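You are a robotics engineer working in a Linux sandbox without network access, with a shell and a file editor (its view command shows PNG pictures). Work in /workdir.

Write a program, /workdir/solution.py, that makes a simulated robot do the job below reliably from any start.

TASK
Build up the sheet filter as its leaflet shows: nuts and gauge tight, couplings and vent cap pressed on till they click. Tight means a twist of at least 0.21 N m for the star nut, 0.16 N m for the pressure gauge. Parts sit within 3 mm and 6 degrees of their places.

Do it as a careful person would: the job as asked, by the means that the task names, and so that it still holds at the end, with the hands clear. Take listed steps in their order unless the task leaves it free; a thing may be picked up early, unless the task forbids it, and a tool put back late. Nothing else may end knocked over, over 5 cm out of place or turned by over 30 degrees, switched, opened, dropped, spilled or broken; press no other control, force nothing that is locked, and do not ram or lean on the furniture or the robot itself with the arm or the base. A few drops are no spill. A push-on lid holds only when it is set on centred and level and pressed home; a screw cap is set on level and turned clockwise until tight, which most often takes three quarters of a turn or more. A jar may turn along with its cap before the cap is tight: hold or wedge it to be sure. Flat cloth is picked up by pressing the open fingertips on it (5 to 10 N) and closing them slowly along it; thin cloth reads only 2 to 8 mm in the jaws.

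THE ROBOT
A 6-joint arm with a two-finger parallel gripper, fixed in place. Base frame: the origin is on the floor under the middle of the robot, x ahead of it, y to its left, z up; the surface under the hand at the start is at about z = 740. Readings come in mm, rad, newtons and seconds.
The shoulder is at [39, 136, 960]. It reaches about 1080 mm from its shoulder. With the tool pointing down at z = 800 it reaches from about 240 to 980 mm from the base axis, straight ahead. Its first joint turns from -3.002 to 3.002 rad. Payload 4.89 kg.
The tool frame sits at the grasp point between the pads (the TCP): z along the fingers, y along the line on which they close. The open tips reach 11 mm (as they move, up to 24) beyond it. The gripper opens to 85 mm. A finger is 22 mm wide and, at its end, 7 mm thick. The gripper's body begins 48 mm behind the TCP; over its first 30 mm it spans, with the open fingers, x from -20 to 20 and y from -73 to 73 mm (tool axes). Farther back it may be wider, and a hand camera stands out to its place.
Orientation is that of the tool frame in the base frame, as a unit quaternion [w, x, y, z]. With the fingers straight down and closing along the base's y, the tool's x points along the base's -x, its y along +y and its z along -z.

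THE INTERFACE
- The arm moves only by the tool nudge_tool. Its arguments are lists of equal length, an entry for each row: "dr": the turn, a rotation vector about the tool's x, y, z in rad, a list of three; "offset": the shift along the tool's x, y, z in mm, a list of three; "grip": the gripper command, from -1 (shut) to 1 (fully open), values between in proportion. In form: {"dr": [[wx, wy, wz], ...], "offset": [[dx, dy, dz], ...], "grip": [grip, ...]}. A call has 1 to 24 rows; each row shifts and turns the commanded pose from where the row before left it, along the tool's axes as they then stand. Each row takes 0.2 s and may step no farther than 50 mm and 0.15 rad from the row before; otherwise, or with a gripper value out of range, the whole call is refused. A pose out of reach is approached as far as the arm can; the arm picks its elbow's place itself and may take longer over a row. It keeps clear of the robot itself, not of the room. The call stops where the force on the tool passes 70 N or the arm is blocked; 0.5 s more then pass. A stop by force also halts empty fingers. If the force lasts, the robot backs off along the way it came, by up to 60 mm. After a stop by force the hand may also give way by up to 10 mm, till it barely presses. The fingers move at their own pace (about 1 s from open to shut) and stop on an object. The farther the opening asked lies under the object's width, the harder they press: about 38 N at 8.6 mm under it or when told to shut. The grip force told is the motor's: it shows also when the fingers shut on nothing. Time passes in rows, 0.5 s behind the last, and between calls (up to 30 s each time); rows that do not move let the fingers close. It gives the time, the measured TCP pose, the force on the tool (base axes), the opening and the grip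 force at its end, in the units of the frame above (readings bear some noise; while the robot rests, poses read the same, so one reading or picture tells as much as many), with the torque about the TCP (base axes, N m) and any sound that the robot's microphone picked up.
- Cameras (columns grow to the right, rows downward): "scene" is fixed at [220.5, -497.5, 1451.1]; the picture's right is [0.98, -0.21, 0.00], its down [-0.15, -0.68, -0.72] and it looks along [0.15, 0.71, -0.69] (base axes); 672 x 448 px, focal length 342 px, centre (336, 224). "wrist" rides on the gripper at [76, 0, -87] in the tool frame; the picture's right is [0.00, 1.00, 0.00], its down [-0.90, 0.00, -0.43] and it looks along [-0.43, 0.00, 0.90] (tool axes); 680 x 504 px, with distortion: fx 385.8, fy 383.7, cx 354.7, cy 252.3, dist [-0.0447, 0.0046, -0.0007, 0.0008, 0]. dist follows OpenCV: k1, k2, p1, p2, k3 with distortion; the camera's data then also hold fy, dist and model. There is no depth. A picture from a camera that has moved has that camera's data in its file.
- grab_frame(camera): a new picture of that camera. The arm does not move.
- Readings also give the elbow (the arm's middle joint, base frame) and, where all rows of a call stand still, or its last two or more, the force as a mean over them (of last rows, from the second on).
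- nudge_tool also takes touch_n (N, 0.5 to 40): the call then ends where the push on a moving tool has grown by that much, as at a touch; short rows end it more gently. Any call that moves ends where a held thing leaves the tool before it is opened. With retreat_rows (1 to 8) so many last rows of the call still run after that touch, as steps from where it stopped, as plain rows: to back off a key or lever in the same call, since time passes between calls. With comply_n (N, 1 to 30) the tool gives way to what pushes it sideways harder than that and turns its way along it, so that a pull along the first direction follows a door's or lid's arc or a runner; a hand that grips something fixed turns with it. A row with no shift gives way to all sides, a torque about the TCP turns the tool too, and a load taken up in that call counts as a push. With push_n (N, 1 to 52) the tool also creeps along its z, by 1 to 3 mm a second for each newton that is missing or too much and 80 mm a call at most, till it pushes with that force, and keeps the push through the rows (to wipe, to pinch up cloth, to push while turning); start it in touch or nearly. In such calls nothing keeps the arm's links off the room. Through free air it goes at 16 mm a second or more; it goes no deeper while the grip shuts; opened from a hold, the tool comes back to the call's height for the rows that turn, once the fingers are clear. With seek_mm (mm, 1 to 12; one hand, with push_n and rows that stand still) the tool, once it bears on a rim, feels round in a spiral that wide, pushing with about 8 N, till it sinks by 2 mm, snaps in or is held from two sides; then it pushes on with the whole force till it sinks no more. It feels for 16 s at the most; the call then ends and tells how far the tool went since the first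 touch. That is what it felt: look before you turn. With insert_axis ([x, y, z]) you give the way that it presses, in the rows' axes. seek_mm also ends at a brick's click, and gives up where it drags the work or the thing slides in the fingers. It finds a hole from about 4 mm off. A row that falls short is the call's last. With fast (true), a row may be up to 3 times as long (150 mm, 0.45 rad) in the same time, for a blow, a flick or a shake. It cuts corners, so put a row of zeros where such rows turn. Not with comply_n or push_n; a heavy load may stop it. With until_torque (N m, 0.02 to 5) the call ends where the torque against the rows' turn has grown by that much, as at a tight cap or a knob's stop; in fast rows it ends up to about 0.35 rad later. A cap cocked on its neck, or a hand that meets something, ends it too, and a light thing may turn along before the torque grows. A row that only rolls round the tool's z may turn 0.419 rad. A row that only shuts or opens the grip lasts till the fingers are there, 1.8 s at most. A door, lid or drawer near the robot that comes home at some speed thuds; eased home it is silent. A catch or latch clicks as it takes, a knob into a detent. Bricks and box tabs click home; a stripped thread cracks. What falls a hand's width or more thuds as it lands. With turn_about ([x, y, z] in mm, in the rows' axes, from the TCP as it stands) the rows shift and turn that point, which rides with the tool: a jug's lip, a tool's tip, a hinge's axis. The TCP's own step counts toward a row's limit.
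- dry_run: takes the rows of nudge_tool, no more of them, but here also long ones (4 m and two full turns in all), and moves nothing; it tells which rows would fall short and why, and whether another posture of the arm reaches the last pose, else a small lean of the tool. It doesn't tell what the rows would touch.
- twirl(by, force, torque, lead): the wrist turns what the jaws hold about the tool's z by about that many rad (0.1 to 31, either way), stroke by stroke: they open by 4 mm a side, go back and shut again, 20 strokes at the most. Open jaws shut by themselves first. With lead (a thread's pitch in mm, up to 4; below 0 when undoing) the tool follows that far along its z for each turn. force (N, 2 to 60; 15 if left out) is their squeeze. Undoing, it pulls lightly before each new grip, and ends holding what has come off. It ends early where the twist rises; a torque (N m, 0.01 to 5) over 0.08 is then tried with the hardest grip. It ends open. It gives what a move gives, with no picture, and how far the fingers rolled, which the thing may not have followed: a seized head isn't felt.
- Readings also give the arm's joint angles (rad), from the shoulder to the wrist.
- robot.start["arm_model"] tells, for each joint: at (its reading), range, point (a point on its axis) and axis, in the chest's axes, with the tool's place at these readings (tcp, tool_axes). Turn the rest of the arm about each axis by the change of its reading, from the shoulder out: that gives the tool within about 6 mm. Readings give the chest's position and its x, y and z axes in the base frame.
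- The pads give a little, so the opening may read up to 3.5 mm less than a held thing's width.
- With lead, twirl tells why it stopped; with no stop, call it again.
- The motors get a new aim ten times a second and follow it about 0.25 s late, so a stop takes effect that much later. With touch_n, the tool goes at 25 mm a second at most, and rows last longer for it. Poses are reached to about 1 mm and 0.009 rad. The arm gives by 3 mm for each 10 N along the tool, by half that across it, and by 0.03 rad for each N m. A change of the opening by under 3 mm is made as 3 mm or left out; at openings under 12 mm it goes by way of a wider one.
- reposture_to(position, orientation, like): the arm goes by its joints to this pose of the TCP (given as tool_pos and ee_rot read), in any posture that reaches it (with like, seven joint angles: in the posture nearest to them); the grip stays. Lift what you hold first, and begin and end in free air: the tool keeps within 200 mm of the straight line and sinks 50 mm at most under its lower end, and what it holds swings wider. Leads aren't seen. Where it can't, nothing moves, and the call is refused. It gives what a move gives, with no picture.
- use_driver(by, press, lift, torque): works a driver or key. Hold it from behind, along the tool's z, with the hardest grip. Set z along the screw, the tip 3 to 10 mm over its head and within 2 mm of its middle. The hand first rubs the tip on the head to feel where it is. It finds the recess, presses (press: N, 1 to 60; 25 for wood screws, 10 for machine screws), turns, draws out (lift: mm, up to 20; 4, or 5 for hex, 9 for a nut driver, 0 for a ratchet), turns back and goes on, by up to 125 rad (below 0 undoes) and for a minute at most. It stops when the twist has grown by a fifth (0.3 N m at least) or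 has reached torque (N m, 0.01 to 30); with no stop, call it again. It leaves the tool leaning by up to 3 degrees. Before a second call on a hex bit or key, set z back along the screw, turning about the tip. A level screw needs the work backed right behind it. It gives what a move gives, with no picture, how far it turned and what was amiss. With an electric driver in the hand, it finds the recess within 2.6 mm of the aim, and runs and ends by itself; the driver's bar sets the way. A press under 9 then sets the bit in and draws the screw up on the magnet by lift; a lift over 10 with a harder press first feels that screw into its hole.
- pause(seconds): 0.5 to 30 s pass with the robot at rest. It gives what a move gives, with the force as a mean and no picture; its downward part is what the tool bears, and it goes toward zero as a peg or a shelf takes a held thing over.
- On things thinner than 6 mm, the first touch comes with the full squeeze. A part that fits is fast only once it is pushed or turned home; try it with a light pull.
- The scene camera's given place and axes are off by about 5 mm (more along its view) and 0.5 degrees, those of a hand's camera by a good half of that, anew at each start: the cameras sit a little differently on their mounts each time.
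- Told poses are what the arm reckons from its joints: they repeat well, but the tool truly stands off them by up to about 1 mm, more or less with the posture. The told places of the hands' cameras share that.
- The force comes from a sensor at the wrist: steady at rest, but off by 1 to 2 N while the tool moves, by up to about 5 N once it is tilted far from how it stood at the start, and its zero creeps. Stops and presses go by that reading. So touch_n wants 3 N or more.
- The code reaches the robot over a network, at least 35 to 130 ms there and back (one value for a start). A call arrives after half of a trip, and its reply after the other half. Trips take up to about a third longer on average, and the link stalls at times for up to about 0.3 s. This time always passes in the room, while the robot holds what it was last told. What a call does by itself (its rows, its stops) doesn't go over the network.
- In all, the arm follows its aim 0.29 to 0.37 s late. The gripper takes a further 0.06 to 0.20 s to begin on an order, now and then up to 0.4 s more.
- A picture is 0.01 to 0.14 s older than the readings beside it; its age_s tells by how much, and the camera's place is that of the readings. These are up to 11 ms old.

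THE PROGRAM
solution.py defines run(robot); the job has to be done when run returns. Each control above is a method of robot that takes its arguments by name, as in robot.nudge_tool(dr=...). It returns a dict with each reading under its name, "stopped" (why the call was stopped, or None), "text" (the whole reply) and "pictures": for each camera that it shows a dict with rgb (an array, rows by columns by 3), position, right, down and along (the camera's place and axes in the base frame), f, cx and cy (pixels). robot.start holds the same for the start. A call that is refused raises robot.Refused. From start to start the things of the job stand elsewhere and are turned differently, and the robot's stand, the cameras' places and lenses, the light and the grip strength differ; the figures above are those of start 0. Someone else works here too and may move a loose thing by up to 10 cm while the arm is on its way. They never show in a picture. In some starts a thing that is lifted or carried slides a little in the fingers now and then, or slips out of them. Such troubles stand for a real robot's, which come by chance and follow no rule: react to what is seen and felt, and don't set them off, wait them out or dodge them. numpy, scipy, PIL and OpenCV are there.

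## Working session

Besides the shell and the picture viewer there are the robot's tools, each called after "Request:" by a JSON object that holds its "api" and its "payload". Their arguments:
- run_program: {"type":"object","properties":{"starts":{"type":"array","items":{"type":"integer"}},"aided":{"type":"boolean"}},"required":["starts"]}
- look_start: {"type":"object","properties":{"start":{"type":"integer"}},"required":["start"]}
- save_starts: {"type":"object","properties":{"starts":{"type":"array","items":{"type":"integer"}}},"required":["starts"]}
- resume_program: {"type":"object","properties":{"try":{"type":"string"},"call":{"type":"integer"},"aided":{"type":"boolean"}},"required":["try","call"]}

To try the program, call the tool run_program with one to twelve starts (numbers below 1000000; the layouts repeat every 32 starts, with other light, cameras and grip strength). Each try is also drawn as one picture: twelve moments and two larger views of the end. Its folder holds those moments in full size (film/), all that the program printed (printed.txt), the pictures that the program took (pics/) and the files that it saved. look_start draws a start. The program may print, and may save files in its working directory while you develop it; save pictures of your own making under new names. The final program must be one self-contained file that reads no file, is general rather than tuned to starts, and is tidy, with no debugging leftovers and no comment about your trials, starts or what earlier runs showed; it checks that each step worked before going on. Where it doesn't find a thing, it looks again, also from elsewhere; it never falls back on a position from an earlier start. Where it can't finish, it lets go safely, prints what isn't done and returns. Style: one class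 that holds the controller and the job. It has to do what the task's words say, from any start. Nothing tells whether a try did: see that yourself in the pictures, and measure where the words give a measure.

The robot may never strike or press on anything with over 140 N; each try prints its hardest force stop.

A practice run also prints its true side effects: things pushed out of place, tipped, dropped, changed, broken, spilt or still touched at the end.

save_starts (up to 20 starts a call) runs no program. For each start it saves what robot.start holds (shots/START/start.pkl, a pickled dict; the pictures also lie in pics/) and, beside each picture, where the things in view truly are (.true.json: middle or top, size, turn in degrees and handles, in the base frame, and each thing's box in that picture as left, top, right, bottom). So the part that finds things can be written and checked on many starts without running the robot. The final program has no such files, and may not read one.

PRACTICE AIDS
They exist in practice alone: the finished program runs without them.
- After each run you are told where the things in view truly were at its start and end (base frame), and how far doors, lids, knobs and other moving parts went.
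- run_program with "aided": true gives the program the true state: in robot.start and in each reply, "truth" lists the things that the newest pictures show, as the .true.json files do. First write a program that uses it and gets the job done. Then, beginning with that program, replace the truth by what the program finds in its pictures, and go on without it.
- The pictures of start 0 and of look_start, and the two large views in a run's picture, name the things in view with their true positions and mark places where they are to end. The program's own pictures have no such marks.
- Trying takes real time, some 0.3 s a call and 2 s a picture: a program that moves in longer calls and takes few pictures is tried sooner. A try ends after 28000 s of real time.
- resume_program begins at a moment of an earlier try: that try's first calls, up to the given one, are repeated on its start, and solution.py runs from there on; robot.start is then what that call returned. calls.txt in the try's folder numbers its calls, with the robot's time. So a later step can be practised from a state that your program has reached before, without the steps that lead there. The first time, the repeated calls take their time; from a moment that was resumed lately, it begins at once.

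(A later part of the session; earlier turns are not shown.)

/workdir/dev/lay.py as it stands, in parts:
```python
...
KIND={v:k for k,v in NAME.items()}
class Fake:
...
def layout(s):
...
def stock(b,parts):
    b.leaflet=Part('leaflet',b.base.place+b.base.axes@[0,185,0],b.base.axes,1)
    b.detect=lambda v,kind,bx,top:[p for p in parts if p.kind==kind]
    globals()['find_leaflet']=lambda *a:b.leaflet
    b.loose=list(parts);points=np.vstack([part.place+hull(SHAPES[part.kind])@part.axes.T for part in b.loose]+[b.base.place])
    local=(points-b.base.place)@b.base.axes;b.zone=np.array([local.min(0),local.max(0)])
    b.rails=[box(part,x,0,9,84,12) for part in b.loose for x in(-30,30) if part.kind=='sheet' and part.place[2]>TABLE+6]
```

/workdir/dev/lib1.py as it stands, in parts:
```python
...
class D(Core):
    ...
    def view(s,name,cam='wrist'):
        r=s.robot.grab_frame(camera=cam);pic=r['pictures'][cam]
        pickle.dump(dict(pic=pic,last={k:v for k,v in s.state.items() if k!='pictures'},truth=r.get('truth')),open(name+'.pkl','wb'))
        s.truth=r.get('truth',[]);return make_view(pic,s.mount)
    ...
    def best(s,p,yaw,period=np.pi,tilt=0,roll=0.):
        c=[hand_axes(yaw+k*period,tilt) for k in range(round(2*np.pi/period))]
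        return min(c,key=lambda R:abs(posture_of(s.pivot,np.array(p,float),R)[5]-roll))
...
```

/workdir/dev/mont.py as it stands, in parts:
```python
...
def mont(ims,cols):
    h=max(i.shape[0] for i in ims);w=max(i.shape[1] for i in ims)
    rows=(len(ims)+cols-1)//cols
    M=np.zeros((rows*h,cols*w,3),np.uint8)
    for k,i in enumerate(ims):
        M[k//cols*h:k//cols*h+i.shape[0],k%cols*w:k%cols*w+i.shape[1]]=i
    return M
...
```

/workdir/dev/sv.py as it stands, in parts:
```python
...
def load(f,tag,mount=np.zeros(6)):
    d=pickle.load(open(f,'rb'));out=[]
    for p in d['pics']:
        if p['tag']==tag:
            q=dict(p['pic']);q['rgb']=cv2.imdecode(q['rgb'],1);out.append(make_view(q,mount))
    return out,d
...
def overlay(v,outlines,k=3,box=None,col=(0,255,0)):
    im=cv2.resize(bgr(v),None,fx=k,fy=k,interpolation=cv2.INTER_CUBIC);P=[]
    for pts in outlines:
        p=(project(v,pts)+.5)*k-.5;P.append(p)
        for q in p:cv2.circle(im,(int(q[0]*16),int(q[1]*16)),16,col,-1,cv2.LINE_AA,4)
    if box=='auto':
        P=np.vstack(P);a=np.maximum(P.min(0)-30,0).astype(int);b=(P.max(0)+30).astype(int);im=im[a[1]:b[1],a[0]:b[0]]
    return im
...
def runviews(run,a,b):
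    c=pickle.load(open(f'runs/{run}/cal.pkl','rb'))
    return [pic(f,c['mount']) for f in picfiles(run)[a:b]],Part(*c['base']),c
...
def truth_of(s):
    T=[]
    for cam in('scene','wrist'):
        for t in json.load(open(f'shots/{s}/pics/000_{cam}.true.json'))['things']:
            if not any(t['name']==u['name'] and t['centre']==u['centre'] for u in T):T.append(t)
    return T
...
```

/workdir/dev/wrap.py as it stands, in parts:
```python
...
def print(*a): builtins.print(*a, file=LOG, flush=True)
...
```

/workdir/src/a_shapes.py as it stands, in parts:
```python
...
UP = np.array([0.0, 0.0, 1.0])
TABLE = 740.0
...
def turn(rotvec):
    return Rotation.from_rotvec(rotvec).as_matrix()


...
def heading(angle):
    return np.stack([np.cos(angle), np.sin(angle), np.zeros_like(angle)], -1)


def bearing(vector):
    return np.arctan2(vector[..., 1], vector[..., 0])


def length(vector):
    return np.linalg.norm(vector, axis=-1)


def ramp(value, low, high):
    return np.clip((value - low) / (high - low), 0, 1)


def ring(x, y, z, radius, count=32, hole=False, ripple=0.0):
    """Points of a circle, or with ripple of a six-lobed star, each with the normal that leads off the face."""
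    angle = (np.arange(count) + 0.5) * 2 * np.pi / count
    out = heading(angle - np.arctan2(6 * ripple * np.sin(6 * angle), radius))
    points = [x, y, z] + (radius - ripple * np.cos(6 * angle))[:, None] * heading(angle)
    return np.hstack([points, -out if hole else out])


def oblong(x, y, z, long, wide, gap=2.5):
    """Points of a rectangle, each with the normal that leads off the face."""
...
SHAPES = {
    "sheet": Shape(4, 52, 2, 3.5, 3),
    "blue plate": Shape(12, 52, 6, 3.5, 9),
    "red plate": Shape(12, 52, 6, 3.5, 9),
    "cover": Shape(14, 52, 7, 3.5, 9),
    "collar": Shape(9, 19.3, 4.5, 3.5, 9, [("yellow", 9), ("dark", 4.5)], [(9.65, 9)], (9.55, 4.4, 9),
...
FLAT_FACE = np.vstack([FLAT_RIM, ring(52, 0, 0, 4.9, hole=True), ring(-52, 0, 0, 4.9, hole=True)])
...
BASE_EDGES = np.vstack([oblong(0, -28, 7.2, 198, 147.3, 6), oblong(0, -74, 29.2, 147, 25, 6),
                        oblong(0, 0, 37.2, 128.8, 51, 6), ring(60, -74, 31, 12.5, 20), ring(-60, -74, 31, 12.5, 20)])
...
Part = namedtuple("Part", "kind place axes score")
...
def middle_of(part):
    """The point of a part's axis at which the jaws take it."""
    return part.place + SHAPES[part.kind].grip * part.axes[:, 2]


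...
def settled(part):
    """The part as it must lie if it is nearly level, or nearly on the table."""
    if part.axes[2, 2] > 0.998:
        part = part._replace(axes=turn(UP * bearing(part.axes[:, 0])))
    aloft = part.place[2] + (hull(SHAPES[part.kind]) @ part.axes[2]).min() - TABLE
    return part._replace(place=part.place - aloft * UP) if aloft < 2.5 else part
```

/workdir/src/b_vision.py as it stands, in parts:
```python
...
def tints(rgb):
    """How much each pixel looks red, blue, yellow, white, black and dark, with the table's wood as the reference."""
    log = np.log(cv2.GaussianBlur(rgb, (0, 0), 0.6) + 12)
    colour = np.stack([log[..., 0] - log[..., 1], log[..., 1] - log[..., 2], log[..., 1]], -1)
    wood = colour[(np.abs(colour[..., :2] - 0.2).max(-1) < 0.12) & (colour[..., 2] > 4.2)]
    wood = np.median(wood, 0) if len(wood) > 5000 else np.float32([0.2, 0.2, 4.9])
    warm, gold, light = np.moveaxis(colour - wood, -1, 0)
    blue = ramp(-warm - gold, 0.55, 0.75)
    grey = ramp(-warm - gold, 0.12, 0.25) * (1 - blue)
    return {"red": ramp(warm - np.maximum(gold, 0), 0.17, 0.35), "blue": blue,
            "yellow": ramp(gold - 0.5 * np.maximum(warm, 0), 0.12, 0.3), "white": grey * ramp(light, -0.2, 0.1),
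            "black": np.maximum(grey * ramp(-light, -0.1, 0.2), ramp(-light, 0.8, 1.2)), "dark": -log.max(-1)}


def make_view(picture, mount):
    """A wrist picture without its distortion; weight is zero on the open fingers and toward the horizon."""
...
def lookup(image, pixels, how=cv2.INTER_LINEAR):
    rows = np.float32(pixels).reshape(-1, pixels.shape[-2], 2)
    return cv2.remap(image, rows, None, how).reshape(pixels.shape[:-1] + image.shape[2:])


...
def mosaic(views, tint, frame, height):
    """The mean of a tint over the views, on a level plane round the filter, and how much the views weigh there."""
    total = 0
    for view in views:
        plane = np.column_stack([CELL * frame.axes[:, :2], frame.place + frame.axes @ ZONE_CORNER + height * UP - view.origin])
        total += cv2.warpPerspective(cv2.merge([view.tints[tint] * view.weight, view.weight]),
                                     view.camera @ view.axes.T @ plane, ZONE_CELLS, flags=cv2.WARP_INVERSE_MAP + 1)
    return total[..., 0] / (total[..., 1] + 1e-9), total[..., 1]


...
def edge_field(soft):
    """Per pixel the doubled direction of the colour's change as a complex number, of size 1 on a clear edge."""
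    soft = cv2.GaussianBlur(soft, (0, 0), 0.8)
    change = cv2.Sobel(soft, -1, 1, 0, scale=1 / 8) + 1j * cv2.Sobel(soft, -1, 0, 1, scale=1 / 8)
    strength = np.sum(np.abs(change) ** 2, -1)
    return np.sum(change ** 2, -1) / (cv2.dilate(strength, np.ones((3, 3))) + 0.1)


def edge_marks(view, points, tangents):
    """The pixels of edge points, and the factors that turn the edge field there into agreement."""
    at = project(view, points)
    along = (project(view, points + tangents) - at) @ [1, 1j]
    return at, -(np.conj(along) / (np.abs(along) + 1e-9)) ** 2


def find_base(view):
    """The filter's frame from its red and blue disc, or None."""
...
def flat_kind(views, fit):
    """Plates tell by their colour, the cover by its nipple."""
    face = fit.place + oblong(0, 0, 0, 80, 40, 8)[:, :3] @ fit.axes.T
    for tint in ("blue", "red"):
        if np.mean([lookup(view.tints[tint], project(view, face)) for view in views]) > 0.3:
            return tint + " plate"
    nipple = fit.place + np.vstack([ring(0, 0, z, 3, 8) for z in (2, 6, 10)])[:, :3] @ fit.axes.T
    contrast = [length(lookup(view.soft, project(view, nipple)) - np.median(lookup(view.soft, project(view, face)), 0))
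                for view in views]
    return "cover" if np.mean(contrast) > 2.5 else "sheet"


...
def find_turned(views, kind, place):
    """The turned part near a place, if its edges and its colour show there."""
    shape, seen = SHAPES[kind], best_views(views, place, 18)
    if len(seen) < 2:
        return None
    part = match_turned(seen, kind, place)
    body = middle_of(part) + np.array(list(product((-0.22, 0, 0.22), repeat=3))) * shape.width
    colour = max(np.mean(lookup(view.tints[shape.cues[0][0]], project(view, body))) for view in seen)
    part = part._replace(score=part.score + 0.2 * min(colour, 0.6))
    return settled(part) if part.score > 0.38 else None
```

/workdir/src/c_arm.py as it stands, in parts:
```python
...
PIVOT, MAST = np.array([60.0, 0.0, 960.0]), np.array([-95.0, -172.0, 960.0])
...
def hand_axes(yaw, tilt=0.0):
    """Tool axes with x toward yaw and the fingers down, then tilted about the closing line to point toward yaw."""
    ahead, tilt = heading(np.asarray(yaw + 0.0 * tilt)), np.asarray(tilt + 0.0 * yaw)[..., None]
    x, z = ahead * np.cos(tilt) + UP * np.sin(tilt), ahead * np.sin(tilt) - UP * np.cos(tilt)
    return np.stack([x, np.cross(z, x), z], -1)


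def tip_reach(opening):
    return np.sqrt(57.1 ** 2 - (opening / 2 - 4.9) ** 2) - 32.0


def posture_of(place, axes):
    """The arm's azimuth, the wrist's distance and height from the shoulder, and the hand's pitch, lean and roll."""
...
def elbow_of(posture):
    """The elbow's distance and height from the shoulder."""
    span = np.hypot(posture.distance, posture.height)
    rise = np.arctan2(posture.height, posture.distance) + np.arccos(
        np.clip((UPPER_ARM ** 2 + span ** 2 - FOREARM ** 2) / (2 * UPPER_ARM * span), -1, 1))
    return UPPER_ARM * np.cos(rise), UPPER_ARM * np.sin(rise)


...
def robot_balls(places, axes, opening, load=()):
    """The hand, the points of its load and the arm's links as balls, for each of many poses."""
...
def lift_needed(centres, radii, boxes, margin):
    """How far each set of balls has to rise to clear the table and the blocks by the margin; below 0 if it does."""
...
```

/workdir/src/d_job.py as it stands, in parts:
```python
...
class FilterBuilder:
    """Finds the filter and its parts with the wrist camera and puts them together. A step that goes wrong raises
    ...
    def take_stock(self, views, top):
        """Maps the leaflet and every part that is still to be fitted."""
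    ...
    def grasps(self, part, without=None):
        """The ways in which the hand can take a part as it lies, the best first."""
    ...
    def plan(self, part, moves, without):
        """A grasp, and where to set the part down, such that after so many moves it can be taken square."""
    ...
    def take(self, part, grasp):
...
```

```bash
cd /workdir && cat > dev/t.py <<'EOF'
from dev.sv import *
for d in sorted(glob.glob('runs/02[58]_*')):
    L=open(d+'/log.txt').read().split('\n');c=pickle.load(open(d+'/cal.pkl','rb'))
    if not c['base']:continue
    B=Part(*c['base']);n=sum(l.startswith('  take(') and 'RAISED' not in l for l in L)
    if n:print(d,'takes',n)
    for i,l in enumerate(L):
        if 'slipped out' in l and not l.startswith(' '):
            k=max(j for j in range(i) if L[j].startswith('  take('))
            s=[x for x in L[k:i] if 'nudge' in x][-1]
            p=np.array(re.search(r'p=\[([^\]]*)',s)[1].split(),float);q=np.array(re.search(r'<G \[([^\]]*)',L[k])[1].split(),float)
            nx=next(x for x in L[i:] if x.startswith('  inspect') and '-> <' in x).split('->')[1]
            r=np.array(re.search(r'\[([^\]]*)',nx)[1].split(),float)
            print('   ',l.split(':')[0],'from',((q-B.place)@B.axes).round(),'at',((p-B.place)@B.axes).round(),re.search('row \d+',s)[0] if 'row' in s else s[-80:],'landed',((r-B.place)@B.axes).round(),re.search(r'z\[[^\]]*\]',nx)[0])
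EOF
python -m dev.t 2>/dev/null; grep -n "collar" runs/028_start6/log.txt | cut -c1-230 | head -30;  grep -n -B3 -A1 "^collar: the jaws" runs/028_start5/log.txt | cut -c1-230; grep -n -B3 "^blue plate: the fingers" runs/028_start22/log.txt | cut -c1-260
```

```text
runs/025_start1 takes 21
    sheet from [-239. -168.   31.] at [-156. -196.   58.] row 6 landed [-192. -185.   10.] z[ 10 -10  99]
runs/025_start21 takes 22
runs/025_start7 takes 18
runs/028_start0 takes 21
    nut from [380. 145.  31.] at [247.  62.  48.] row 11 landed [251.  69.  16.] z[ 50 -87   0]
12:    <collar [693.1  25.4 740. ] z[  0   0 100] yaw30 s0.80>
13:    <collar [737.2  47.2 740. ] z[  0   0 100] yaw30 s0.75>
98:  inspect(<collar [693.1  25.4 740. ] z[  0   0 100] yaw30 s0.80> 120 M) #196-200 pic52-54 t=426 cpu=1.5 -> <collar [693.3  25.2 740. ] z[  0   0 100] yaw30 s0.80> 
100:  take(<collar [693.3  25.2 740. ] z[  0   0 100] yaw30 s0.80> <G [693.3  25.2 765.9] z[   0    0 -100] o32 p0 sq1>) #200-204 RAISED the jaws did not close on the collar
101:collar: the jaws did not close on the collar
103:  inspect(<collar [693.3  25.2 740. ] z[  0   0 100] yaw30 s0.80> 120 M) #206-211 pic54-56 t=444 cpu=1.5 -> <collar [736.6  47.  740. ] z[  0   0 100] yaw30 s0.80> 
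104:  drag(<collar [736.6  47.  740. ] z[  0   0 100] yaw30 s0.80>) #211-211 RAISED the collar is out of the hand's reach
105:collar: the collar is out of the hand's reach
107:  inspect(<collar [736.6  47.  740. ] z[  0   0 100] yaw30 s0.80> 120 M) #213-217 pic56-58 t=457 cpu=1.6 -> <collar [737.   47.8 740. ] z[  0   0 100] yaw30 s0.80> 
108:  drag(<collar [737.   47.8 740. ] z[  0   0 100] yaw30 s0.80>) #217-217 RAISED the collar is out of the hand's reach
109:collar: the collar is out of the hand's reach
111:  inspect(<collar [737.   47.8 740. ] z[  0   0 100] yaw30 s0.80> 120 M) #219-223 pic58-60 t=469 cpu=1.5 -> <collar [689.1  76.7 740. ] z[  0   0 100] yaw30 s0.80> 
112:  inspect(<collar [689.1  76.7 740. ] z[  0   0 100] yaw30 s0.80> 120 M) #223-227 pic60-62 t=476 cpu=1.7 -> <collar [689.1  77.5 740. ] z[  0   0 100] yaw30 s0.80> 
114:  take(<collar [689.1  77.5 740. ] z[  0   0 100] yaw30 s0.80> <G [689.1  77.5 765.9] z[   0    0 -100] o32 p0 sq1>) #227-231 pic62-62 t=488 cpu=0.1 ->  w=18.3
115:  measure_hold() #232-233 pic62-63 t=492 cpu=0.1 ->  <collar [ 0.4  0.3 26.1] z[   0    0 -100] yaw0 s0.80>
118:  put_on(collar) #231-236 pic62-63 t=503 cpu=0.3 ->  
119:  make_fast(collar) #236-238 pic63-63 t=506 cpu=0.0 ->  
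120:  do_step(collar) #196-238 pic52-63 t=506 cpu=18.5 ->  
121:  inspect(<collar [737.2  47.2 740. ] z[  0   0 100] yaw30 s0.75> 120 M) #238-242 pic63-65 t=513 cpu=2.1 -> <collar [737.2  47.2 740. ] z[  0   0 100] yaw30 s0.75> 
123:  take(<collar [737.2  47.2 740. ] z[  0   0 100] yaw30 s0.75> <G [737.2  47.2 765.9] z[   0    0 -100] o32 p0 sq1>) #242-246 pic65-65 t=523 cpu=0.1 ->  w=18.3
124:  measure_hold() #247-248 pic65-66 t=528 cpu=0.1 ->  <collar [ 0.9  0.5 26.1] z[   0    0 -100] yaw0 s0.75>
127:  put_on(collar) #246-251 pic65-66 t=540 cpu=0.3 ->  
128:  make_fast(collar) #251-253 pic66-66 t=543 cpu=0.0 ->  
129:  do_step(collar) #238-253 pic63-66 t=543 cpu=3.4 ->  
121-  inspect(<collar [473.2 150.1 740. ] z[  0   0 100] yaw30 s0.79> 120 M) #269-273 pic85-87 t=624 cpu=1.8 -> <collar [473.4 149.9 740. ] z[  0   0 100] yaw30 s0.79> 
122-      #276 nudge_tool {'touch_n': 6} p=[473.1 149.8 765.4] F=[ 0.  -0.6  1.5] w=32.0 gf=0.0  
123-  take(<collar [473.4 149.9 740. ] z[  0   0 100] yaw30 s0.79> <G [473.4 149.9 765.9] z[   0    0 -100] o32 p0 sq1>) #273-277 RAISED the jaws did not close on the collar
124:collar: the jaws did not close on the collar
125-  recover() #277-279 pic87-87 t=636 cpu=0.0 ->  
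30-  inspect(<blue plate [855.4 343.4 740. ] z[  0   0 100] yaw-74 s0.98> 120 M) #70-75 pic28-30 t=177 cpu=1.5 -> <blue plate [855.2 343.1 740. ] z[  0   0 100] yaw-74 s0.98> 
31-      #78 nudge_tool {'touch_n': 6} p=[855.  343.3 769.3] F=[ 0.7 -0.4  0.6] w=65.2 gf=0.4 stopped in row 4: the force on the tool changed by as much as was aske 
32-  take(<blue plate [855.2 343.1 740. ] z[  0   0 100] yaw-74 s0.98> <G [855.2 343.1 763.6] z[   0    0 -100] o65 p0 sq1>) #75-79 RAISED the fingers met something on their way to the blue plate
33:blue plate: the fingers met something on their way to the blue plate
```

```bash
cd /workdir && python -m dev.t 2>&1 | tail -3; sed -i 's/for d in sorted(glob.glob(.runs\/02\[58\]_\*.)):/for d in sorted(os.path.dirname(f) for f in glob.glob("runs\/028_*\/cal.pkl")):/' dev/t.py; python -m dev.t 2>&1 | tail -22; grep -n -A8 "^blue plate: the fingers" runs/028_start22/log.txt | cut -c1-220; ls runs/028_start3 runs/028_start7
```

```text
runs/025_start7 takes 18
runs/028_start0 takes 21
    nut from [380. 145.  31.] at [247.  62.  48.] row 11 landed [251.  69.  16.] z[ 50 -87   0]
/workdir/dev/t.py:14: SyntaxWarning: invalid escape sequence '\d'
  print('   ',l.split(':')[0],'from',((q-B.place)@B.axes).round(),'at',((p-B.place)@B.axes).round(),re.search('row \d+',s)[0] if 'row' in s else s[-80:],'landed',((r-B.place)@B.axes).round(),re.search(r'z\[[^\]]*\]',nx)[0])
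runs/028_start0 takes 21
    nut from [380. 145.  31.] at [247.  62.  48.] row 11 landed [251.  69.  16.] z[ 50 -87   0]
runs/028_start12 takes 7
    sheet from [-182.   70.   31.] at [ -0.  -0. 164.] row 24 landed [-42.  55.   8.] z[22 19 96]
runs/028_start2 takes 23
runs/028_start22 takes 21
    blue plate from [261.  13.  24.] at [233.  49.  60.] row 5 landed [261.  14.  -0.] z[  0   0 100]
runs/028_start26 takes 20
runs/028_start29 takes 20
    sheet from [351. -16.  22.] at [ -1.   1. 158.] row 3 landed [175. -38.   0.] z[  0   0 100]
    sheet from [-200. -120.   31.] at [-95. -57. 152.] row 9 landed [-119.  -75.   27.] z[-20 -19  96]
runs/028_start5 takes 18
    blue plate from [190. -73.  24.] at [  72. -124.   75.] row 9 landed [ 116. -120.    5.] z[-11 -14  98]
    collar from [307. -95.  26.] at [250. -74.  62.] row 5 landed [294. -91.   0.] z[  0   0 100]
runs/028_start6 takes 21
    blue plate from [149.  99.  24.] at [ 56. 123.  78.] row 10 landed [ 78. 118.  -0.] z[  0   0 100]
33:blue plate: the fingers met something on their way to the blue plate
34-  recover() #79-81 pic30-30 t=191 cpu=0.0 ->  
35-  inspect(<blue plate [855.2 343.1 740. ] z[  0   0 100] yaw-74 s0.98> 120 M) #81-87 pic30-32 t=203 cpu=1.7 ->  
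36-  inspect(<blue plate [855.2 343.1 740. ] z[  0   0 100] yaw-74 s0.98> 250 M) #87-91 pic32-34 t=211 cpu=4.5 -> <blue plate [862.9 279.6 740. ] z[  0   0 100] yaw-73 s0.98> 
37-  inspect(<blue plate [862.9 279.6 740. ] z[  0   0 100] yaw-73 s0.98> 120 M) #91-95 pic34-36 t=221 cpu=1.4 -> <blue plate [862.7 279.4 740. ] z[  0   0 100] yaw107 s0.98> 
38-      #98 nudge_tool {'touch_n': 6} p=[862.7 279.  763.3] F=[ 0.  -0.5 -0.1] w=65.2 gf=0.1  
39-  take(<blue plate [862.7 279.4 740. ] z[  0   0 100] yaw107 s0.98> <G [862.7 279.4 763.6] z[   0    0 -100] o65 p0 sq1>) #95-99 pic36-36 t=230 cpu=0.1 ->  w=51.9
40-      #100 nudge_tool {} p=[868.  325.4 799.9] F=[ 0.1 -0.4 -0.3] w=41.2 gf=0.0 stopped in row 5: the held thing left the tool; the commanded pose is  
41-  put_on(blue plate) #99-100 RAISED the blue plate slipped out of the fingers
runs/028_start3:
log.txt
pics
printed.txt
solution.py

runs/028_start7:
log.txt
pics
printed.txt
solution.py
```

```bash
cd /workdir && for s in 3 7 8 11; do echo == $s; wc -l runs/028_start$s/log.txt; tail -3 runs/028_start$s/log.txt | cut -c1-220; cat runs/028_start$s/printed.txt | tail -3; grep -h "^[a-z]\|drag\|70 N\|TRAVEL" runs/028_start$s/log.txt | cut -c1-200; ls -la --time-style=full-iso runs/028_start$s/log.txt; done; ls -la --time-style=full-iso runs/028_start*/film.png; free -m
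```

```text
== 3
1 runs/028_start3/log.txt
  find_filter() #0-5 pic0-2 t=6 cpu=0.4 ->  <base [770.7 348.6 740. ] z[  0   0 100] yaw-45 s0.82>
-rw-r--r-- 1 agent agent 99 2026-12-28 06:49:23.736921049 +0000 runs/028_start3/log.txt
== 7
1 runs/028_start7/log.txt
  find_filter() #0-7 pic0-3 t=10 cpu=0.4 ->  <base [704.6 -50.4 740. ] z[  0   0 100] yaw90 s0.82>
-rw-r--r-- 1 agent agent 99 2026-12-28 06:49:28.528920844 +0000 runs/028_start7/log.txt
== 8
1 runs/028_start8/log.txt
  find_filter() #0-1 pic0-0 t=1 cpu=0.1 ->  <base [630.5 420.5 740. ] z[  0   0 100] yaw-45 s0.68>
-rw-r--r-- 1 agent agent 99 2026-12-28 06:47:50.961745535 +0000 runs/028_start8/log.txt
== 11
1 runs/028_start11/log.txt
  find_filter() #0-1 pic0-0 t=1 cpu=0.1 ->  <base [703.5 346.2 740. ] z[  0   0 100] yaw-45 s0.82>
-rw-r--r-- 1 agent agent 99 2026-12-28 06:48:28.904923391 +0000 runs/028_start11/log.txt
-rw-r--r-- 1 agent agent 1808337 1970-01-01 00:00:00.000000000 +0000 runs/028_start0/film.png
-rw-r--r-- 1 agent agent 1512344 1970-01-01 00:00:00.000000000 +0000 runs/028_start12/film.png
-rw-r--r-- 1 agent agent 1551459 1970-01-01 00:00:00.000000000 +0000 runs/028_start2/film.png
-rw-r--r-- 1 agent agent 1775673 1970-01-01 00:00:00.000000000 +0000 runs/028_start22/film.png
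-rw-r--r-- 1 agent agent 1793242 1970-01-01 00:00:00.000000000 +0000 runs/028_start26/film.png
-rw-r--r-- 1 agent agent 1712238 1970-01-01 00:00:00.000000000 +0000 runs/028_start29/film.png
-rw-r--r-- 1 agent agent 1722177 1970-01-01 00:00:00.000000000 +0000 runs/028_start5/film.png
-rw-r--r-- 1 agent agent 1606670 1970-01-01 00:00:00.000000000 +0000 runs/028_start6/film.png
               total        used        free      shared  buff/cache   available
Mem:            3984         388        3464          13         356        3595
Swap:              0           0           0
```

```bash
cd /workdir && export OMP_NUM_THREADS=1 OPENBLAS_NUM_THREADS=1; cat > dev/t.py <<'EOF'
from dev.lay import *
import resource
print('rss0',resource.getrusage(0).ru_maxrss//1024)
V,B,c=runviews('028_start29',0,22)
print('rss1',resource.getrusage(0).ru_maxrss//1024)
b=FilterBuilder(R());b.base=B
b.take_stock(V,40)
print('rss2',resource.getrusage(0).ru_maxrss//1024)
p=Part('blue coupling',np.array([623.2,-864.5,750.3]),Rotation.from_euler('ZYZ',[140,90,30],degrees=True).as_matrix(),1)
b.loose=[p];print(b.zone)
G=b.grasps(p);print(len(G))
spin,pitch=np.array(list(product(range(0,360,10),range(-180,180,5)))).T
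axes=p.axes@hand_axes(np.radians(spin),np.radians(pitch));place=middle_of(p)+axes[...,2]*(6-tip_reach(21))
P=posture_of(place,axes);ok=(abs(axes[:,2,1])<.27)&(axes[:,2,2]<-.4)&(np.hypot(P.distance,P.height)<830)
for k in np.flatnonzero(ok):print(spin[k],pitch[k],axes[k,:,2],axes[k,2,0].round(2),np.hypot(P.distance,P.height)[k].round(),P.roll[k].round(2),P.lean[k].round(2),lift_needed(*robot_balls(place[k:k+1],axes[k:k+1],27),[],.8))
st=pickle.load(open('shots/29/start.pkl','rb'));print([j['range'] for j in st['arm_model']['joints']] if 'joints' in st['arm_model'] else st['arm_model'])
EOF
python -m dev.t 2>&1 | cut -c1-600
```

```text
rss0 81
rss1 460
rss2 530
[[-413.05 -325.57   -0.  ]
 [ 402.09  273.22   30.  ]]
0
140 -65 [ 0.42 -0.15 -0.89] 0.42 826.0 2.72 0.35 [3.74]
140 -60 [ 0.48 -0.21 -0.85] 0.49 810.0 2.74 0.39 [4.36]
140 -55 [ 0.53 -0.26 -0.81] 0.56 795.0 2.77 0.43 [4.9]
140 -50 [ 0.58 -0.31 -0.75] 0.63 783.0 2.8 0.46 [5.35]
140 -45 [ 0.62 -0.36 -0.7 ] 0.7 774.0 2.83 0.5 [5.72]
140 -40 [ 0.66 -0.41 -0.63] 0.75 768.0 2.87 0.53 [6.01]
140 -35 [ 0.69 -0.45 -0.56] 0.81 765.0 2.92 0.55 [6.2]
140 -30 [ 0.72 -0.49 -0.49] 0.85 765.0 2.97 0.57 [17.13]
140 -25 [ 0.74 -0.53 -0.42] 0.89 768.0 3.02 0.59 [42.55]
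150 -65 [ 0.32 -0.27 -0.91] 0.42 814.0 2.7 0.2 [0.25]
150 -60 [ 0.38 -0.32 -0.87] 0.5 799.0 2.71 0.24 [0.87]
150 -55 [ 0.44 -0.37 -0.82] 0.57 785.0 2.72 0.28 [1.42]
150 -50 [ 0.49 -0.41 -0.77] 0.64 774.0 2.74 0.32 [1.88]
150 -45 [ 0.54 -0.45 -0.71] 0.71 766.0 2.76 0.36 [2.25]
150 -40 [ 0.59 -0.49 -0.64] 0.77 760.0 2.78 0.4 [2.54]
150 -35 [ 0.63 -0.53 -0.57] 0.82 758.0 2.81 0.43 [2.74]
150 -30 [ 0.66 -0.56 -0.5 ] 0.87 758.0 2.85 0.47 [16.93]
150 -25 [ 0.69 -0.58 -0.42] 0.91 762.0 2.89 0.5 [41.95]
160 -70 [ 0.16 -0.34 -0.93] 0.34 821.0 2.68 -0.01 [3.06]
160 -65 [ 0.22 -0.39 -0.89] 0.42 805.0 2.67 0.04 [3.74]
160 -60 [ 0.29 -0.44 -0.85] 0.49 790.0 2.67 0.08 [4.36]
160 -55 [ 0.35 -0.48 -0.81] 0.56 778.0 2.66 0.13 [4.9]
160 -50 [ 0.41 -0.52 -0.75] 0.63 768.0 2.67 0.18 [5.35]
160 -45 [ 0.46 -0.55 -0.7 ] 0.7 760.0 2.67 0.22 [5.72]
160 -40 [ 0.52 -0.58 -0.63] 0.75 755.0 2.68 0.27 [6.01]
160 -35 [ 0.56 -0.6  -0.56] 0.81 753.0 2.7 0.32 [6.2]
160 -30 [ 0.61 -0.62 -0.49] 0.85 754.0 2.72 0.37 [21.05]
160 -25 [ 0.65 -0.64 -0.42] 0.89 759.0 2.75 0.41 [45.07]
320 25 [ 0.74 -0.53 -0.42] -0.89 768.0 -0.12 0.59 [42.55]
320 30 [ 0.72 -0.49 -0.49] -0.85 765.0 -0.17 0.57 [20.73]
320 35 [ 0.69 -0.45 -0.56] -0.81 765.0 -0.22 0.55 [8.76]
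320 40 [ 0.66 -0.41 -0.63] -0.75 768.0 -0.27 0.53 [6.01]
320 45 [ 0.62 -0.36 -0.7 ] -0.7 774.0 -0.31 0.5 [5.72]
320 50 [ 0.58 -0.31 -0.75] -0.63 783.0 -0.35 0.46 [5.35]
320 55 [ 0.53 -0.26 -0.81] -0.56 795.0 -0.38 0.43 [4.9]
320 60 [ 0.48 -0.21 -0.85] -0.49 810.0 -0.4 0.39 [4.36]
320 65 [ 0.42 -0.15 -0.89] -0.42 826.0 -0.42 0.35 [3.74]
330 25 [ 0.69 -0.58 -0.42] -0.91 762.0 -0.26 0.5 [41.95]
330 30 [ 0.66 -0.56 -0.5 ] -0.87 758.0 -0.3 0.47 [19.5]
330 35 [ 0.63 -0.53 -0.57] -0.82 758.0 -0.33 0.43 [7.35]
330 40 [ 0.59 -0.49 -0.64] -0.77 760.0 -0.36 0.4 [2.54]
330 45 [ 0.54 -0.45 -0.71] -0.71 766.0 -0.39 0.36 [2.25]
330 50 [ 0.49 -0.41 -0.77] -0.64 774.0 -0.41 0.32 [1.88]
330 55 [ 0.44 -0.37 -0.82] -0.57 785.0 -0.42 0.28 [1.42]
330 60 [ 0.38 -0.32 -0.87] -0.5 799.0 -0.43 0.24 [0.87]
330 65 [ 0.32 -0.27 -0.91] -0.42 814.0 -0.44 0.2 [0.25]
340 25 [ 0.65 -0.64 -0.42] -0.89 759.0 -0.39 0.41 [45.07]
340 30 [ 0.61 -0.62 -0.49] -0.85 754.0 -0.42 0.37 [21.05]
340 35 [ 0.56 -0.6  -0.56] -0.81 753.0 -0.44 0.32 [8.76]
340 40 [ 0.52 -0.58 -0.63] -0.75 755.0 -0.46 0.27 [6.01]
340 45 [ 0.46 -0.55 -0.7 ] -0.7 760.0 -0.47 0.22 [5.72]
340 50 [ 0.41 -0.52 -0.75] -0.63 768.0 -0.47 0.18 [5.35]
340 55 [ 0.35 -0.48 -0.81] -0.56 778.0 -0.48 0.13 [4.9]
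340 60 [ 0.29 -0.44 -0.85] -0.49 790.0 -0.48 0.08 [4.36]
340 65 [ 0.22 -0.39 -0.89] -0.42 805.0 -0.47 0.04 [3.74]
340 70 [ 0.16 -0.34 -0.93] -0.34 821.0 -0.46 -0.01 [3.06]
{'at': [-1.17705, 0.08063, 0.0, 1.61862, 1.69925, 1.57062, -1.1767], 'range': [[-2.96706, 2.96706], [-1.65806, 1.95477], [0.0, 0.0], [0.03491, 2.86234], [-1.15192, 4.76475], [-2.96706, 2.96706], [-3.05433, 3.05433]], 'point': [[60.0, 0.0, 0.0], [187.4, 53.0, 0.0], [187.4, 53.0, 0.0], [79.6, -28.9, 423.6], [228.8, -387.9, 373.4], [346.1, -339.2, 373.4], [384.4, -431.5, 273.4]], 'axis': [[0.0, 0.0, 1.0], [0.9234, 0.3837, 0.0], [0.0, 0.0, 0.0], [0.9234, 0.3837, 0.0], [-0.9234, -0.3837, 0.0], [-0.3837, 0.9234, 0.0001], [0.0001, 0.0002, -1.0]], 'slides': [False, False, False, False, False, False, F
```

```bash
cd /workdir && export OMP_NUM_THREADS=1 OPENBLAS_NUM_THREADS=1; ls shots | wc -l; python -c "
import json
d=json.load(open('shots/29/pics/000_scene.true.json'));print({k:(v if k!='things' else v[0]) for k,v in d.items()})" | cut -c1-1500; cat > dev/t.py <<'EOF'
from dev.lay import *
for s in range(32):
    T=truth_of(s);L=layout(s);n=sum(t['name'] in KIND for t in T)
    lf=[t for t in T if 'leaflet' in t['name']]
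    out=f'{s} n={n} '
    if L:out+=f'base {L[0].base.place[:2].round()} {np.degrees(bearing(L[0].base.axes[:,0])):.0f} '
    if lf:out+=f"leaf {lf[0]['centre'][:2]} {lf[0]['yaw']:.0f} "
    if L and lf:out+=str(((lf[0]['centre']-L[0].base.place)@L[0].base.axes).round())
    far=sorted(((round(length((t['centre']-PIVOT)[:2])),t['name'].split()[-1]) for t in T if t['name'] in KIND),reverse=True)[:2]
    print(out,far)
EOF
python -m dev.t
```

```text
32
{'time_s': 0.0, 'things': {'name': 'filter sheet', 'centre': [477.0, -760.0, 754.0], 'size': [130.0, 52.0, 4.0], 'yaw': 45.0, 'tilt': 0, 'foot_top_z': [752.0, 756.0], 'box': [473, 267, 518, 321]}}
0 n=15 base [595. 385.] -45  [(938, 'nut'), (931, 'collar')]
1 n=14  [(934, 'nut'), (909, 'cover')]
2 n=12  [(852, 'cover'), (846, 'cap')]
3 n=14  [(1061, 'nut'), (982, 'cover')]
4 n=14  [(1046, 'nut'), (967, 'gauge')]
5 n=16 base [597. 387.] -44  [(910, 'plate'), (825, 'coupling')]
6 n=16 base [595. 317.] -44  [(921, 'nut'), (789, 'coupling')]
7 n=15  [(867, 'nut'), (858, 'sheet')]
8 n=15 base [631. 421.] -45  [(911, 'cover'), (881, 'collar')]
9 n=16 base [601. 317.] -45  [(905, 'collar'), (850, 'coupling')]
10 n=15 base [629. 421.] -45  [(885, 'nut'), (840, 'sheet')]
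11 n=15 base [703. 346.] -45  [(1046, 'cover'), (926, 'cap')]
12 n=16 base [565. 344.] -45  [(944, 'collar'), (866, 'coupling')]
13 n=12 base [558. 416.] -45  [(965, 'plate'), (815, 'cover')]
14 n=13  [(969, 'gauge'), (896, 'cover')]
15 n=16 base [598. 311.] -45  [(941, 'plate'), (764, 'cover')]
16 n=16  [(918, 'plate'), (827, 'nut')]
17 n=12 base [631. 423.] -45  [(859, 'cover'), (820, 'cap')]
18 n=16  [(880, 'nut'), (823, 'cover')]
19 n=16  [(977, 'gauge'), (964, 'nut')]
20 n=16 base [694.  49.] -90  [(969, 'coupling'), (889, 'coupling')]
21 n=14 base [633. 489.] -45  [(1020, 'plate'), (948, 'gauge')]
22 n=16  [(1043, 'cover'), (977, 'nut')]
23 n=15 base [634. 349.] -45  [(1000, 'plate'), (869, 'nut')]
24 n=16  [(977, 'collar'), (879, 'nut')]
25 n=15  [(932, 'nut'), (879, 'nut')]
26 n=16  [(1037, 'cover'), (945, 'nut')]
27 n=13 base [667. 319.] -45  [(938, 'nut'), (849, 'cover')]
28 n=16 base [671. 312.] -45  [(1004, 'cover'), (870, 'plate')]
29 n=15 base [ 535. -532.] 45 leaf [288.0, -383.0] 45 [-71. 280. 133.] [(1010, 'coupling'), (971, 'plate')]
30 n=16 base [631. 277.] -45  [(788, 'collar'), (744, 'nut')]
31 n=16 base [631. 353.] -45  [(964, 'nut'), (961, 'nut')]
```

```bash
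cd /workdir && export OMP_NUM_THREADS=1 OPENBLAS_NUM_THREADS=1; cat > dev/t.py <<'EOF'
from dev.ed import *
sub(V,'''    return {"red": ramp(warm - np.maximum(gold, 0), 0.17, 0.35), "blue": blue,
            "yellow": ramp(gold - 0.5 * np.maximum(warm, 0), 0.12, 0.3), "white": grey * ramp(light, -0.2, 0.1),
            "black": np.maximum(grey * ramp(-light, -0.1, 0.2), ramp(-light, 0.8, 1.2)), "dark": -log.max(-1)}
''','''    found = {"red": ramp(warm - np.maximum(gold, 0), 0.17, 0.35), "blue": blue,
             "yellow": ramp(gold - 0.5 * np.maximum(warm, 0), 0.12, 0.3), "white": grey * ramp(light, -0.2, 0.1),
             "black": np.maximum(grey * ramp(-light, -0.1, 0.2), ramp(-light, 0.8, 1.2)), "dark": 5.7 - log.max(-1)}
    return {name: np.uint8(np.clip(64 * image + 0.5, 0, 255)) for name, image in found.items()}


def shade(view, tint):
    return view.tints[tint] / np.float32(64)
''')
sub(V,'with the table\'s wood as the reference."""','in 64ths, against the table\'s wood."""')
s=open(V).read()
s=s.replace('view.tints[tint] * view.weight','shade(view, tint) * view.weight').replace('lookup(view.tints[tint],','lookup(shade(view, tint),').replace('lookup(view.tints[shape.cues[0][0]],','lookup(shade(view, shape.cues[0][0]),')
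open(V,'w').write(s)
EOF
python -m dev.t; grep -n "tints\[" src/*.py; cat >> dev/lay.py <<'EOF'
def layout(s):
    st=pickle.load(open(f'shots/{s}/start.pkl','rb'));f=find_base(make_view(st['pictures']['wrist'],np.zeros(6)))
    for g in glob.glob(f'runs/*_start{s}/cal.pkl'):
        c=pickle.load(open(g,'rb'))
        if c.get('base'):f=Part(*c['base'])
    if f is None:
        p=st['pictures']['scene'];v=make_view(p,np.zeros(6));v=v._replace(weight=np.ones_like(v.weight));best=None
        sh=[t for t in truth_of(s) if t['name']=='filter sheet'];A=turn(-UP*np.pi/4);fld=edge_field(v.soft)
        for x in np.arange(520,800,3):
            for y in np.arange(240,540,3):
                at,fa=edge_marks(v,[x,y,TABLE]+BASE_EDGES[:,:3]@A.T,np.cross(UP,BASE_EDGES[:,3:])@A.T);i=np.rint(at).astype(int)
                sc=(fld[i[:,1].clip(0,447),i[:,0].clip(0,671)]*fa).real.mean()
                if best is None or sc>best[0]:best=(sc,x,y)
        f=Part('base',np.array([*best[1:],TABLE]),A,best[0])
    b=FilterBuilder(Fake(st));b.base=Part('base',np.array([*f.place[:2],TABLE]),f.axes,1)
    parts=[]
    for t in truth_of(s):
        if t['name'] in KIND:
            k=KIND[t['name']];A=turn(UP*np.radians(t['yaw']))@turn([0,np.radians(t['tilt']),0]);h=SHAPES[k].height+11*(k=='cover')
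            parts.append(settled(Part(k,np.array(t['centre'])-A[:,2]*h/2,A,1)))
    return b,parts
EOF
cat > dev/t.py <<'EOF'
from dev.lay import *
B={}
for s in range(32):
    b,parts=layout(s);stock(b,parts);B[s]=(tuple(b.base),[tuple(p) for p in parts])
    if s in(7,29):
        c=pickle.load(open({7:'runs/025_start7',29:'runs/028_start29'}[s]+'/cal.pkl','rb'));b.leaflet=Part(*c['leaflet'])
    out=''
    for p in b.loose:
        pl=next(filter(None,(b.plan(p,m,p) for m in range(3 if SHAPES[p.kind].profile else 2))),None)
        if pl is None:out+=f'{p.kind} {p.place[:2].round()} '
    print(s,b.base.place[:2].round(),out,flush=True)
pickle.dump(B,open('dev/layouts.pkl','wb'))
EOF
timeout 560 python -m dev.t
```

```text
src/b_vision.py:26:    return view.tints[tint] / np.float32(64)
0 [598. 386.] 
1 [633. 491.] 
2 [633. 420.] 
3 [771. 349.] cover [993. 306.] 
4 [793. 300.] 
5 [597. 387.] 
6 [598. 316.] 
7 [706. -49.] 
8 [631. 421.] 
9 [601. 317.] 
10 [629. 421.] 
11 [703. 346.] cover [1080.  234.] 
12 [563. 349.] 
13 [558. 416.] 
14 [703. 390.] 
15 [599. 312.] 
16 [589. 309.] 
17 [631. 423.] 
18 [592. 327.] 
19 [634. 420.] 
20 [694.  49.] 
21 [632. 491.] red plate [998. 401.] 
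22 [669. 455.] cover [1035.  371.] 
23 [634. 349.] 
24 [625. 417.] 
25 [568. 528.] sheet [545. 545.] 
26 [704. 348.] cover [1052.  301.] 
27 [667. 319.] 
28 [671. 312.] cover [1053.  151.] 
29 [ 535. -532.] red coupling [ 624. -863.] 
30 [631. 277.] 
31 [631. 353.] 
```

```bash
cd /workdir && export OMP_NUM_THREADS=1 OPENBLAS_NUM_THREADS=1; cat > dev/t.py <<'EOF'
from dev.lay import *
c=pickle.load(open('runs/028_start29/cal.pkl','rb'));b=FilterBuilder(R());b.base=Part(*c['base']);b.leaflet=L=Part(*c['leaflet'])
print(L.place,np.degrees(bearing(L.axes[:,0])),(np.array([288,-383,740])-L.place)@L.axes)
p=Part('blue coupling',np.array([623.2,-864.5,750.3]),Rotation.from_euler('ZYZ',[140,90,30],degrees=True).as_matrix(),1)
def seg(a,b,P):
    t=np.clip((P-a)@(b-a)/((b-a)@(b-a)),0,1);return length(P-a-t[:,None]*(b-a)).min()
ridge=L.place+np.array([[x,157,266] for x in np.linspace(-213,213,100)])@L.axes.T
for h in(11,20,30,40):
  best=[]
  for spin in(140,150,160):
    for pitch in range(-70,-34,5):
        A=p.axes@hand_axes(np.radians(spin),np.radians(pitch));pl=p.place+h*p.axes[:,2]+A[:,2]*(6-tip_reach(21))
        P=posture_of(pl,A);o,u=elbow_of(P);ah=heading(P.azimuth);lf=np.cross(UP,ah);E=PIVOT+o*ah+u*UP;W=PIVOT+P.distance*ah+P.height*UP
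        if np.hypot(P.distance,P.height)<813:best.append((min(seg(E,W,ridge),seg(E,E+138*lf,ridge),seg(PIVOT+138*lf,E+138*lf,ridge)).round(),seg(E,W,ridge).round(),seg(E,E+138*lf,ridge).round(),seg(PIVOT+138*lf,E+138*lf,ridge).round(),spin,pitch,E.round()))
  print(h,max(best,key=lambda r:r[0]))
EOF
python -m dev.t; grep -n "TRAVEL\|70 N\|blocked" runs/025_start7/log.txt | cut -c1-420 | head
```

```text
[ 351.37 -461.86  740.  ] 44.957483663404396 [ 10.88 100.58  -0.  ]
11 (np.float64(36.0), np.float64(50.0), np.float64(53.0), np.float64(36.0), 160, -50, array([ 220., -381., 1059.]))
20 (np.float64(46.0), np.float64(57.0), np.float64(64.0), np.float64(46.0), 160, -50, array([ 217., -379., 1070.]))
30 (np.float64(55.0), np.float64(63.0), np.float64(75.0), np.float64(55.0), 160, -50, array([ 214., -377., 1081.]))
40 (np.float64(64.0), np.float64(73.0), np.float64(86.0), np.float64(64.0), 160, -55, array([ 215., -373., 1092.]))
132:      #274 nudge_tool {} p=[582.3 234.  854.6] F=[ 0.4 -0.5 -0.1] w=27.5 gf=52.1 stopped in row 13: the arm was blocked (forearm on something outside); 
133:  set_down([592.2 221.7 770.3] M) #273-274 RAISED the arm did not get where it was sent: stopped in row 13: the arm was blocked (forearm on something outside); the commanded pose is now the measured one
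134:nut: the arm did not get where it was sent: stopped in row 13: the arm was blocked (forearm on something outside); the commanded pose is now the measured one
194:      #520 nudge_tool {} p=[ 492.8 -356.3  898.1] F=[ 2.4 -0.8  0.3] w=33.6 gf=0.1 stopped in row 18: the arm was blocked (forearm on something outside); 
195:  take(<blue coupling [ 534.7 -372.1  750.3] z[-87  50   0] yaw-120 sinf> <G [ 510.  -360.7  770. ] z[ 62 -21 -75] o34 p50 sq0>) #519-520 RAISED the arm did not get where it was sent: stopped in row 18: the arm was blocked (forearm on something outside); the commanded pose is now the measured one
196:blue coupling: the arm did not get where it was sent: stopped in row 18: the arm was blocked (forearm on something outside); the commanded pose is now the measured one
199:      #528 nudge_tool {} p=[ 493.3 -358.7  906.4] F=[ 2.4 -0.5  0. ] w=33.6 gf=0.1 stopped in row 18: the arm was blocked; the commanded pose is now the  
200:  take(<blue coupling [ 534.7 -372.9  750.3] z[-87  50   0] yaw-120 sinf> <G [ 510.  -361.5  770. ] z[ 62 -21 -75] o34 p50 sq0>) #527-528 RAISED the arm did not get where it was sent: stopped in row 18: the arm was blocked; the commanded pose is now the measured one
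201:blue coupling: the arm did not get where it was sent: stopped in row 18: the arm was blocked; the commanded pose is now the measured one
204:      #536 nudge_tool {} p=[ 491.9 -356.2  902.9] F=[ 2.1 -0.6 -0.1] w=34.0 gf=0.0 stopped in row 18: the arm was blocked (forearm on something outside); 
```

```bash
cd /workdir && export OMP_NUM_THREADS=1 OPENBLAS_NUM_THREADS=1; grep -h "calibrate" runs/028_start0/log.txt | cut -c1-100; cat > dev/t.py <<'EOF'
from dev.sv import *
V,B,c=runviews('028_start0',22,27)
ims=[]
for v in V[:4]:
    O=[]
    for x in(-30,30):O.append(np.array([[x,y,20] for y in np.arange(-60,-25,3)]))
    for x in(-88,88):
        for y in(-90,34):O.append(ring(x,y,11,6,12)[:,:3])
    O.append(oblong(0,-28,7.2,198,147.3,20)[:,:3])
    ims.append(cv2.resize(overlay(v,[B.place+o@B.axes.T for o in O],3,'auto'),(760,620)))
cv2.imwrite('dev/o.png',mont(ims,2))
EOF
python -m dev.t
```

```text
  calibrate() #45-56 pic22-27 t=101 cpu=0.8 ->  <base [597.9 385.6 740. ] z[  0   0 100] yaw-45 s0.9
```

View /workdir/dev/o.png

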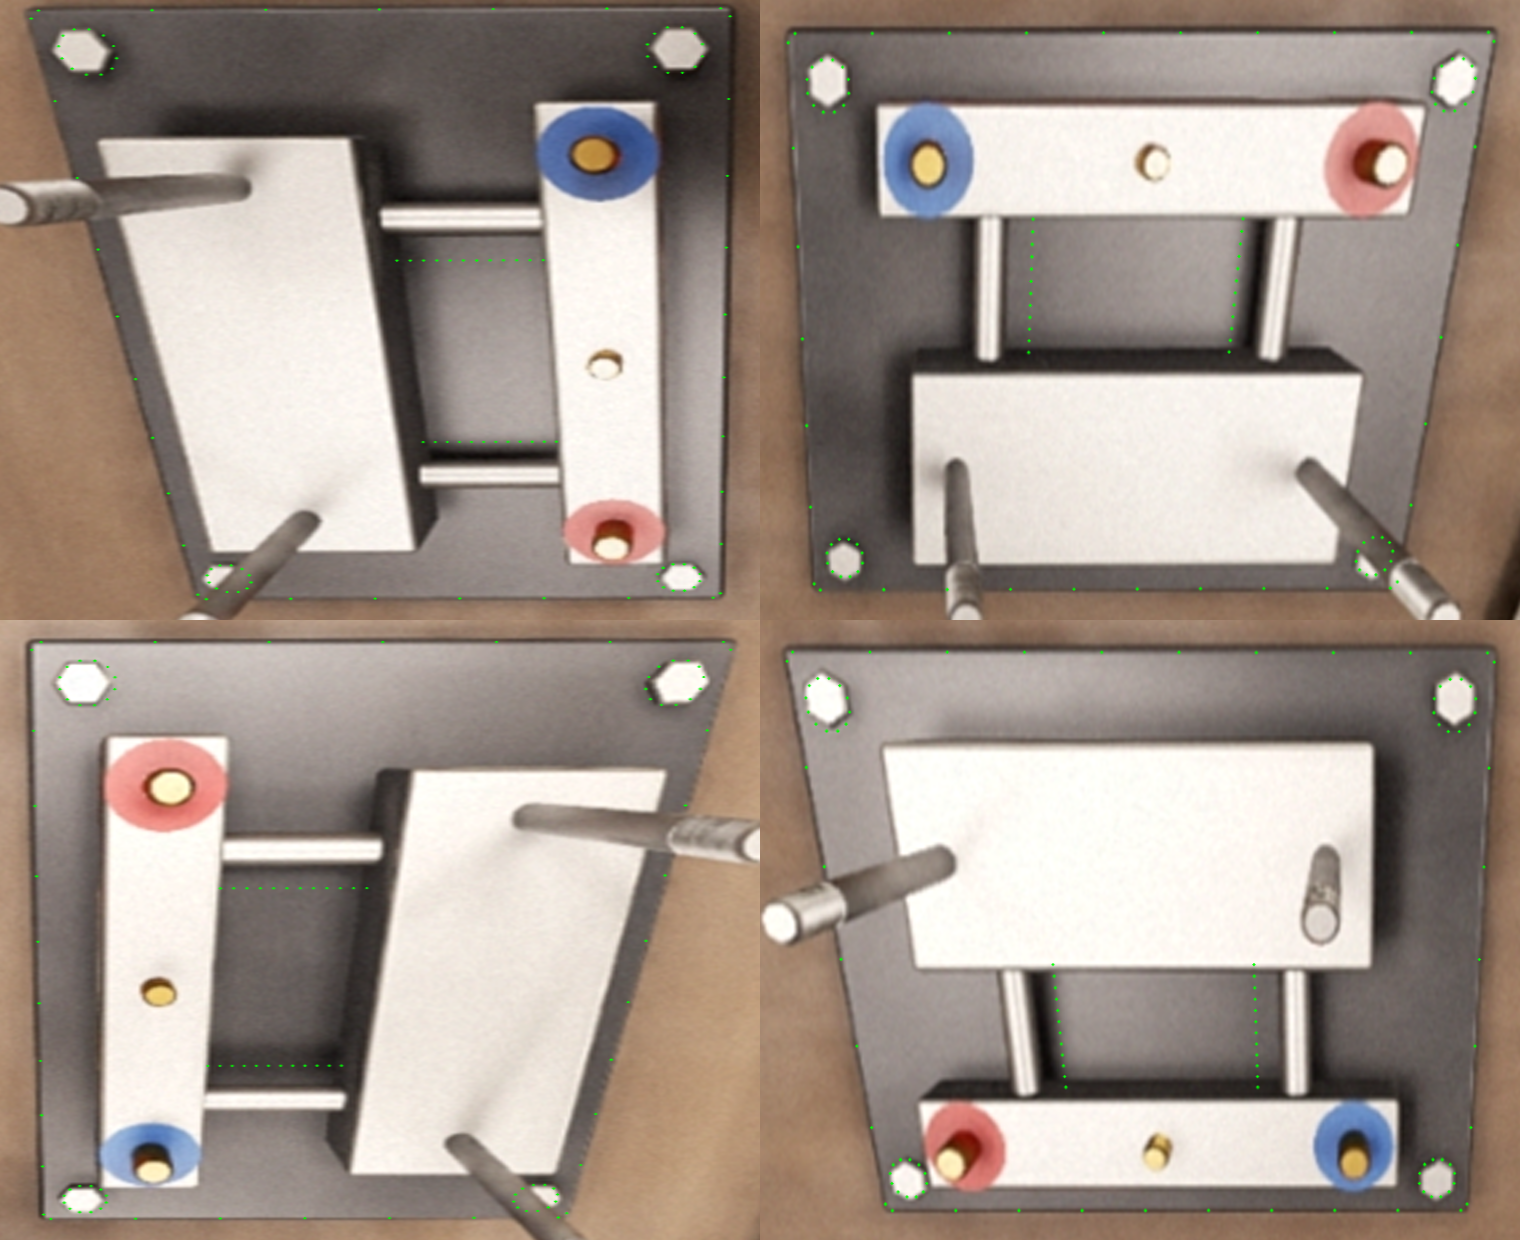

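```bash
cd /workdir && export OMP_NUM_THREADS=1 OPENBLAS_NUM_THREADS=1; cat > dev/t.py <<'EOF'
from dev.sv import *
V,B,c=runviews('028_start12',139,145)
ims=[]
for v,p in zip(V,[(576.9,440.9)]*2+[(595.8,452.4)]*2+[(598.1,454.6)]*2):
    A=turn(UP*np.radians(135))
    ims.append(cv2.resize(overlay(v,[np.array([*p,744])+FLAT_FACE[::3,:3]@A.T],2,'auto'),(420,480)))
ims+=[cv2.resize(cv2.imread('runs/028_start12/film/11_1236s.png'),(640,480))[:,110:530]]
cv2.imwrite('dev/o.png',mont(ims,4))
EOF
python -m dev.t; grep -h -B2 "take(<sheet \[[^]]* 740. \]" runs/028_start29/log.txt | cut -c1-200
```

```text
  inspect(<sheet [ 793.6 -296.9  745.3] z[  0   0 100] yaw15 sinf> 120 M) #55-61 pic22-24 t=149 cpu=1.7 -> <sheet [ 793.7 -297.1  740. ] z[  0   0 100] yaw-165 sinf> 
      #64 nudge_tool {'touch_n': 6} p=[ 793.6 -297.4  762. ] F=[-0.1 -0.2  0.2] w=65.1 gf=0.0  
  take(<sheet [ 793.7 -297.1  740. ] z[  0   0 100] yaw-165 sinf> <G [ 793.7 -297.1  761.9] z[   0    0 -100] o65 p0 sq1>) #61-65 pic24-24 t=158 cpu=0.1 ->  w=51.9
```

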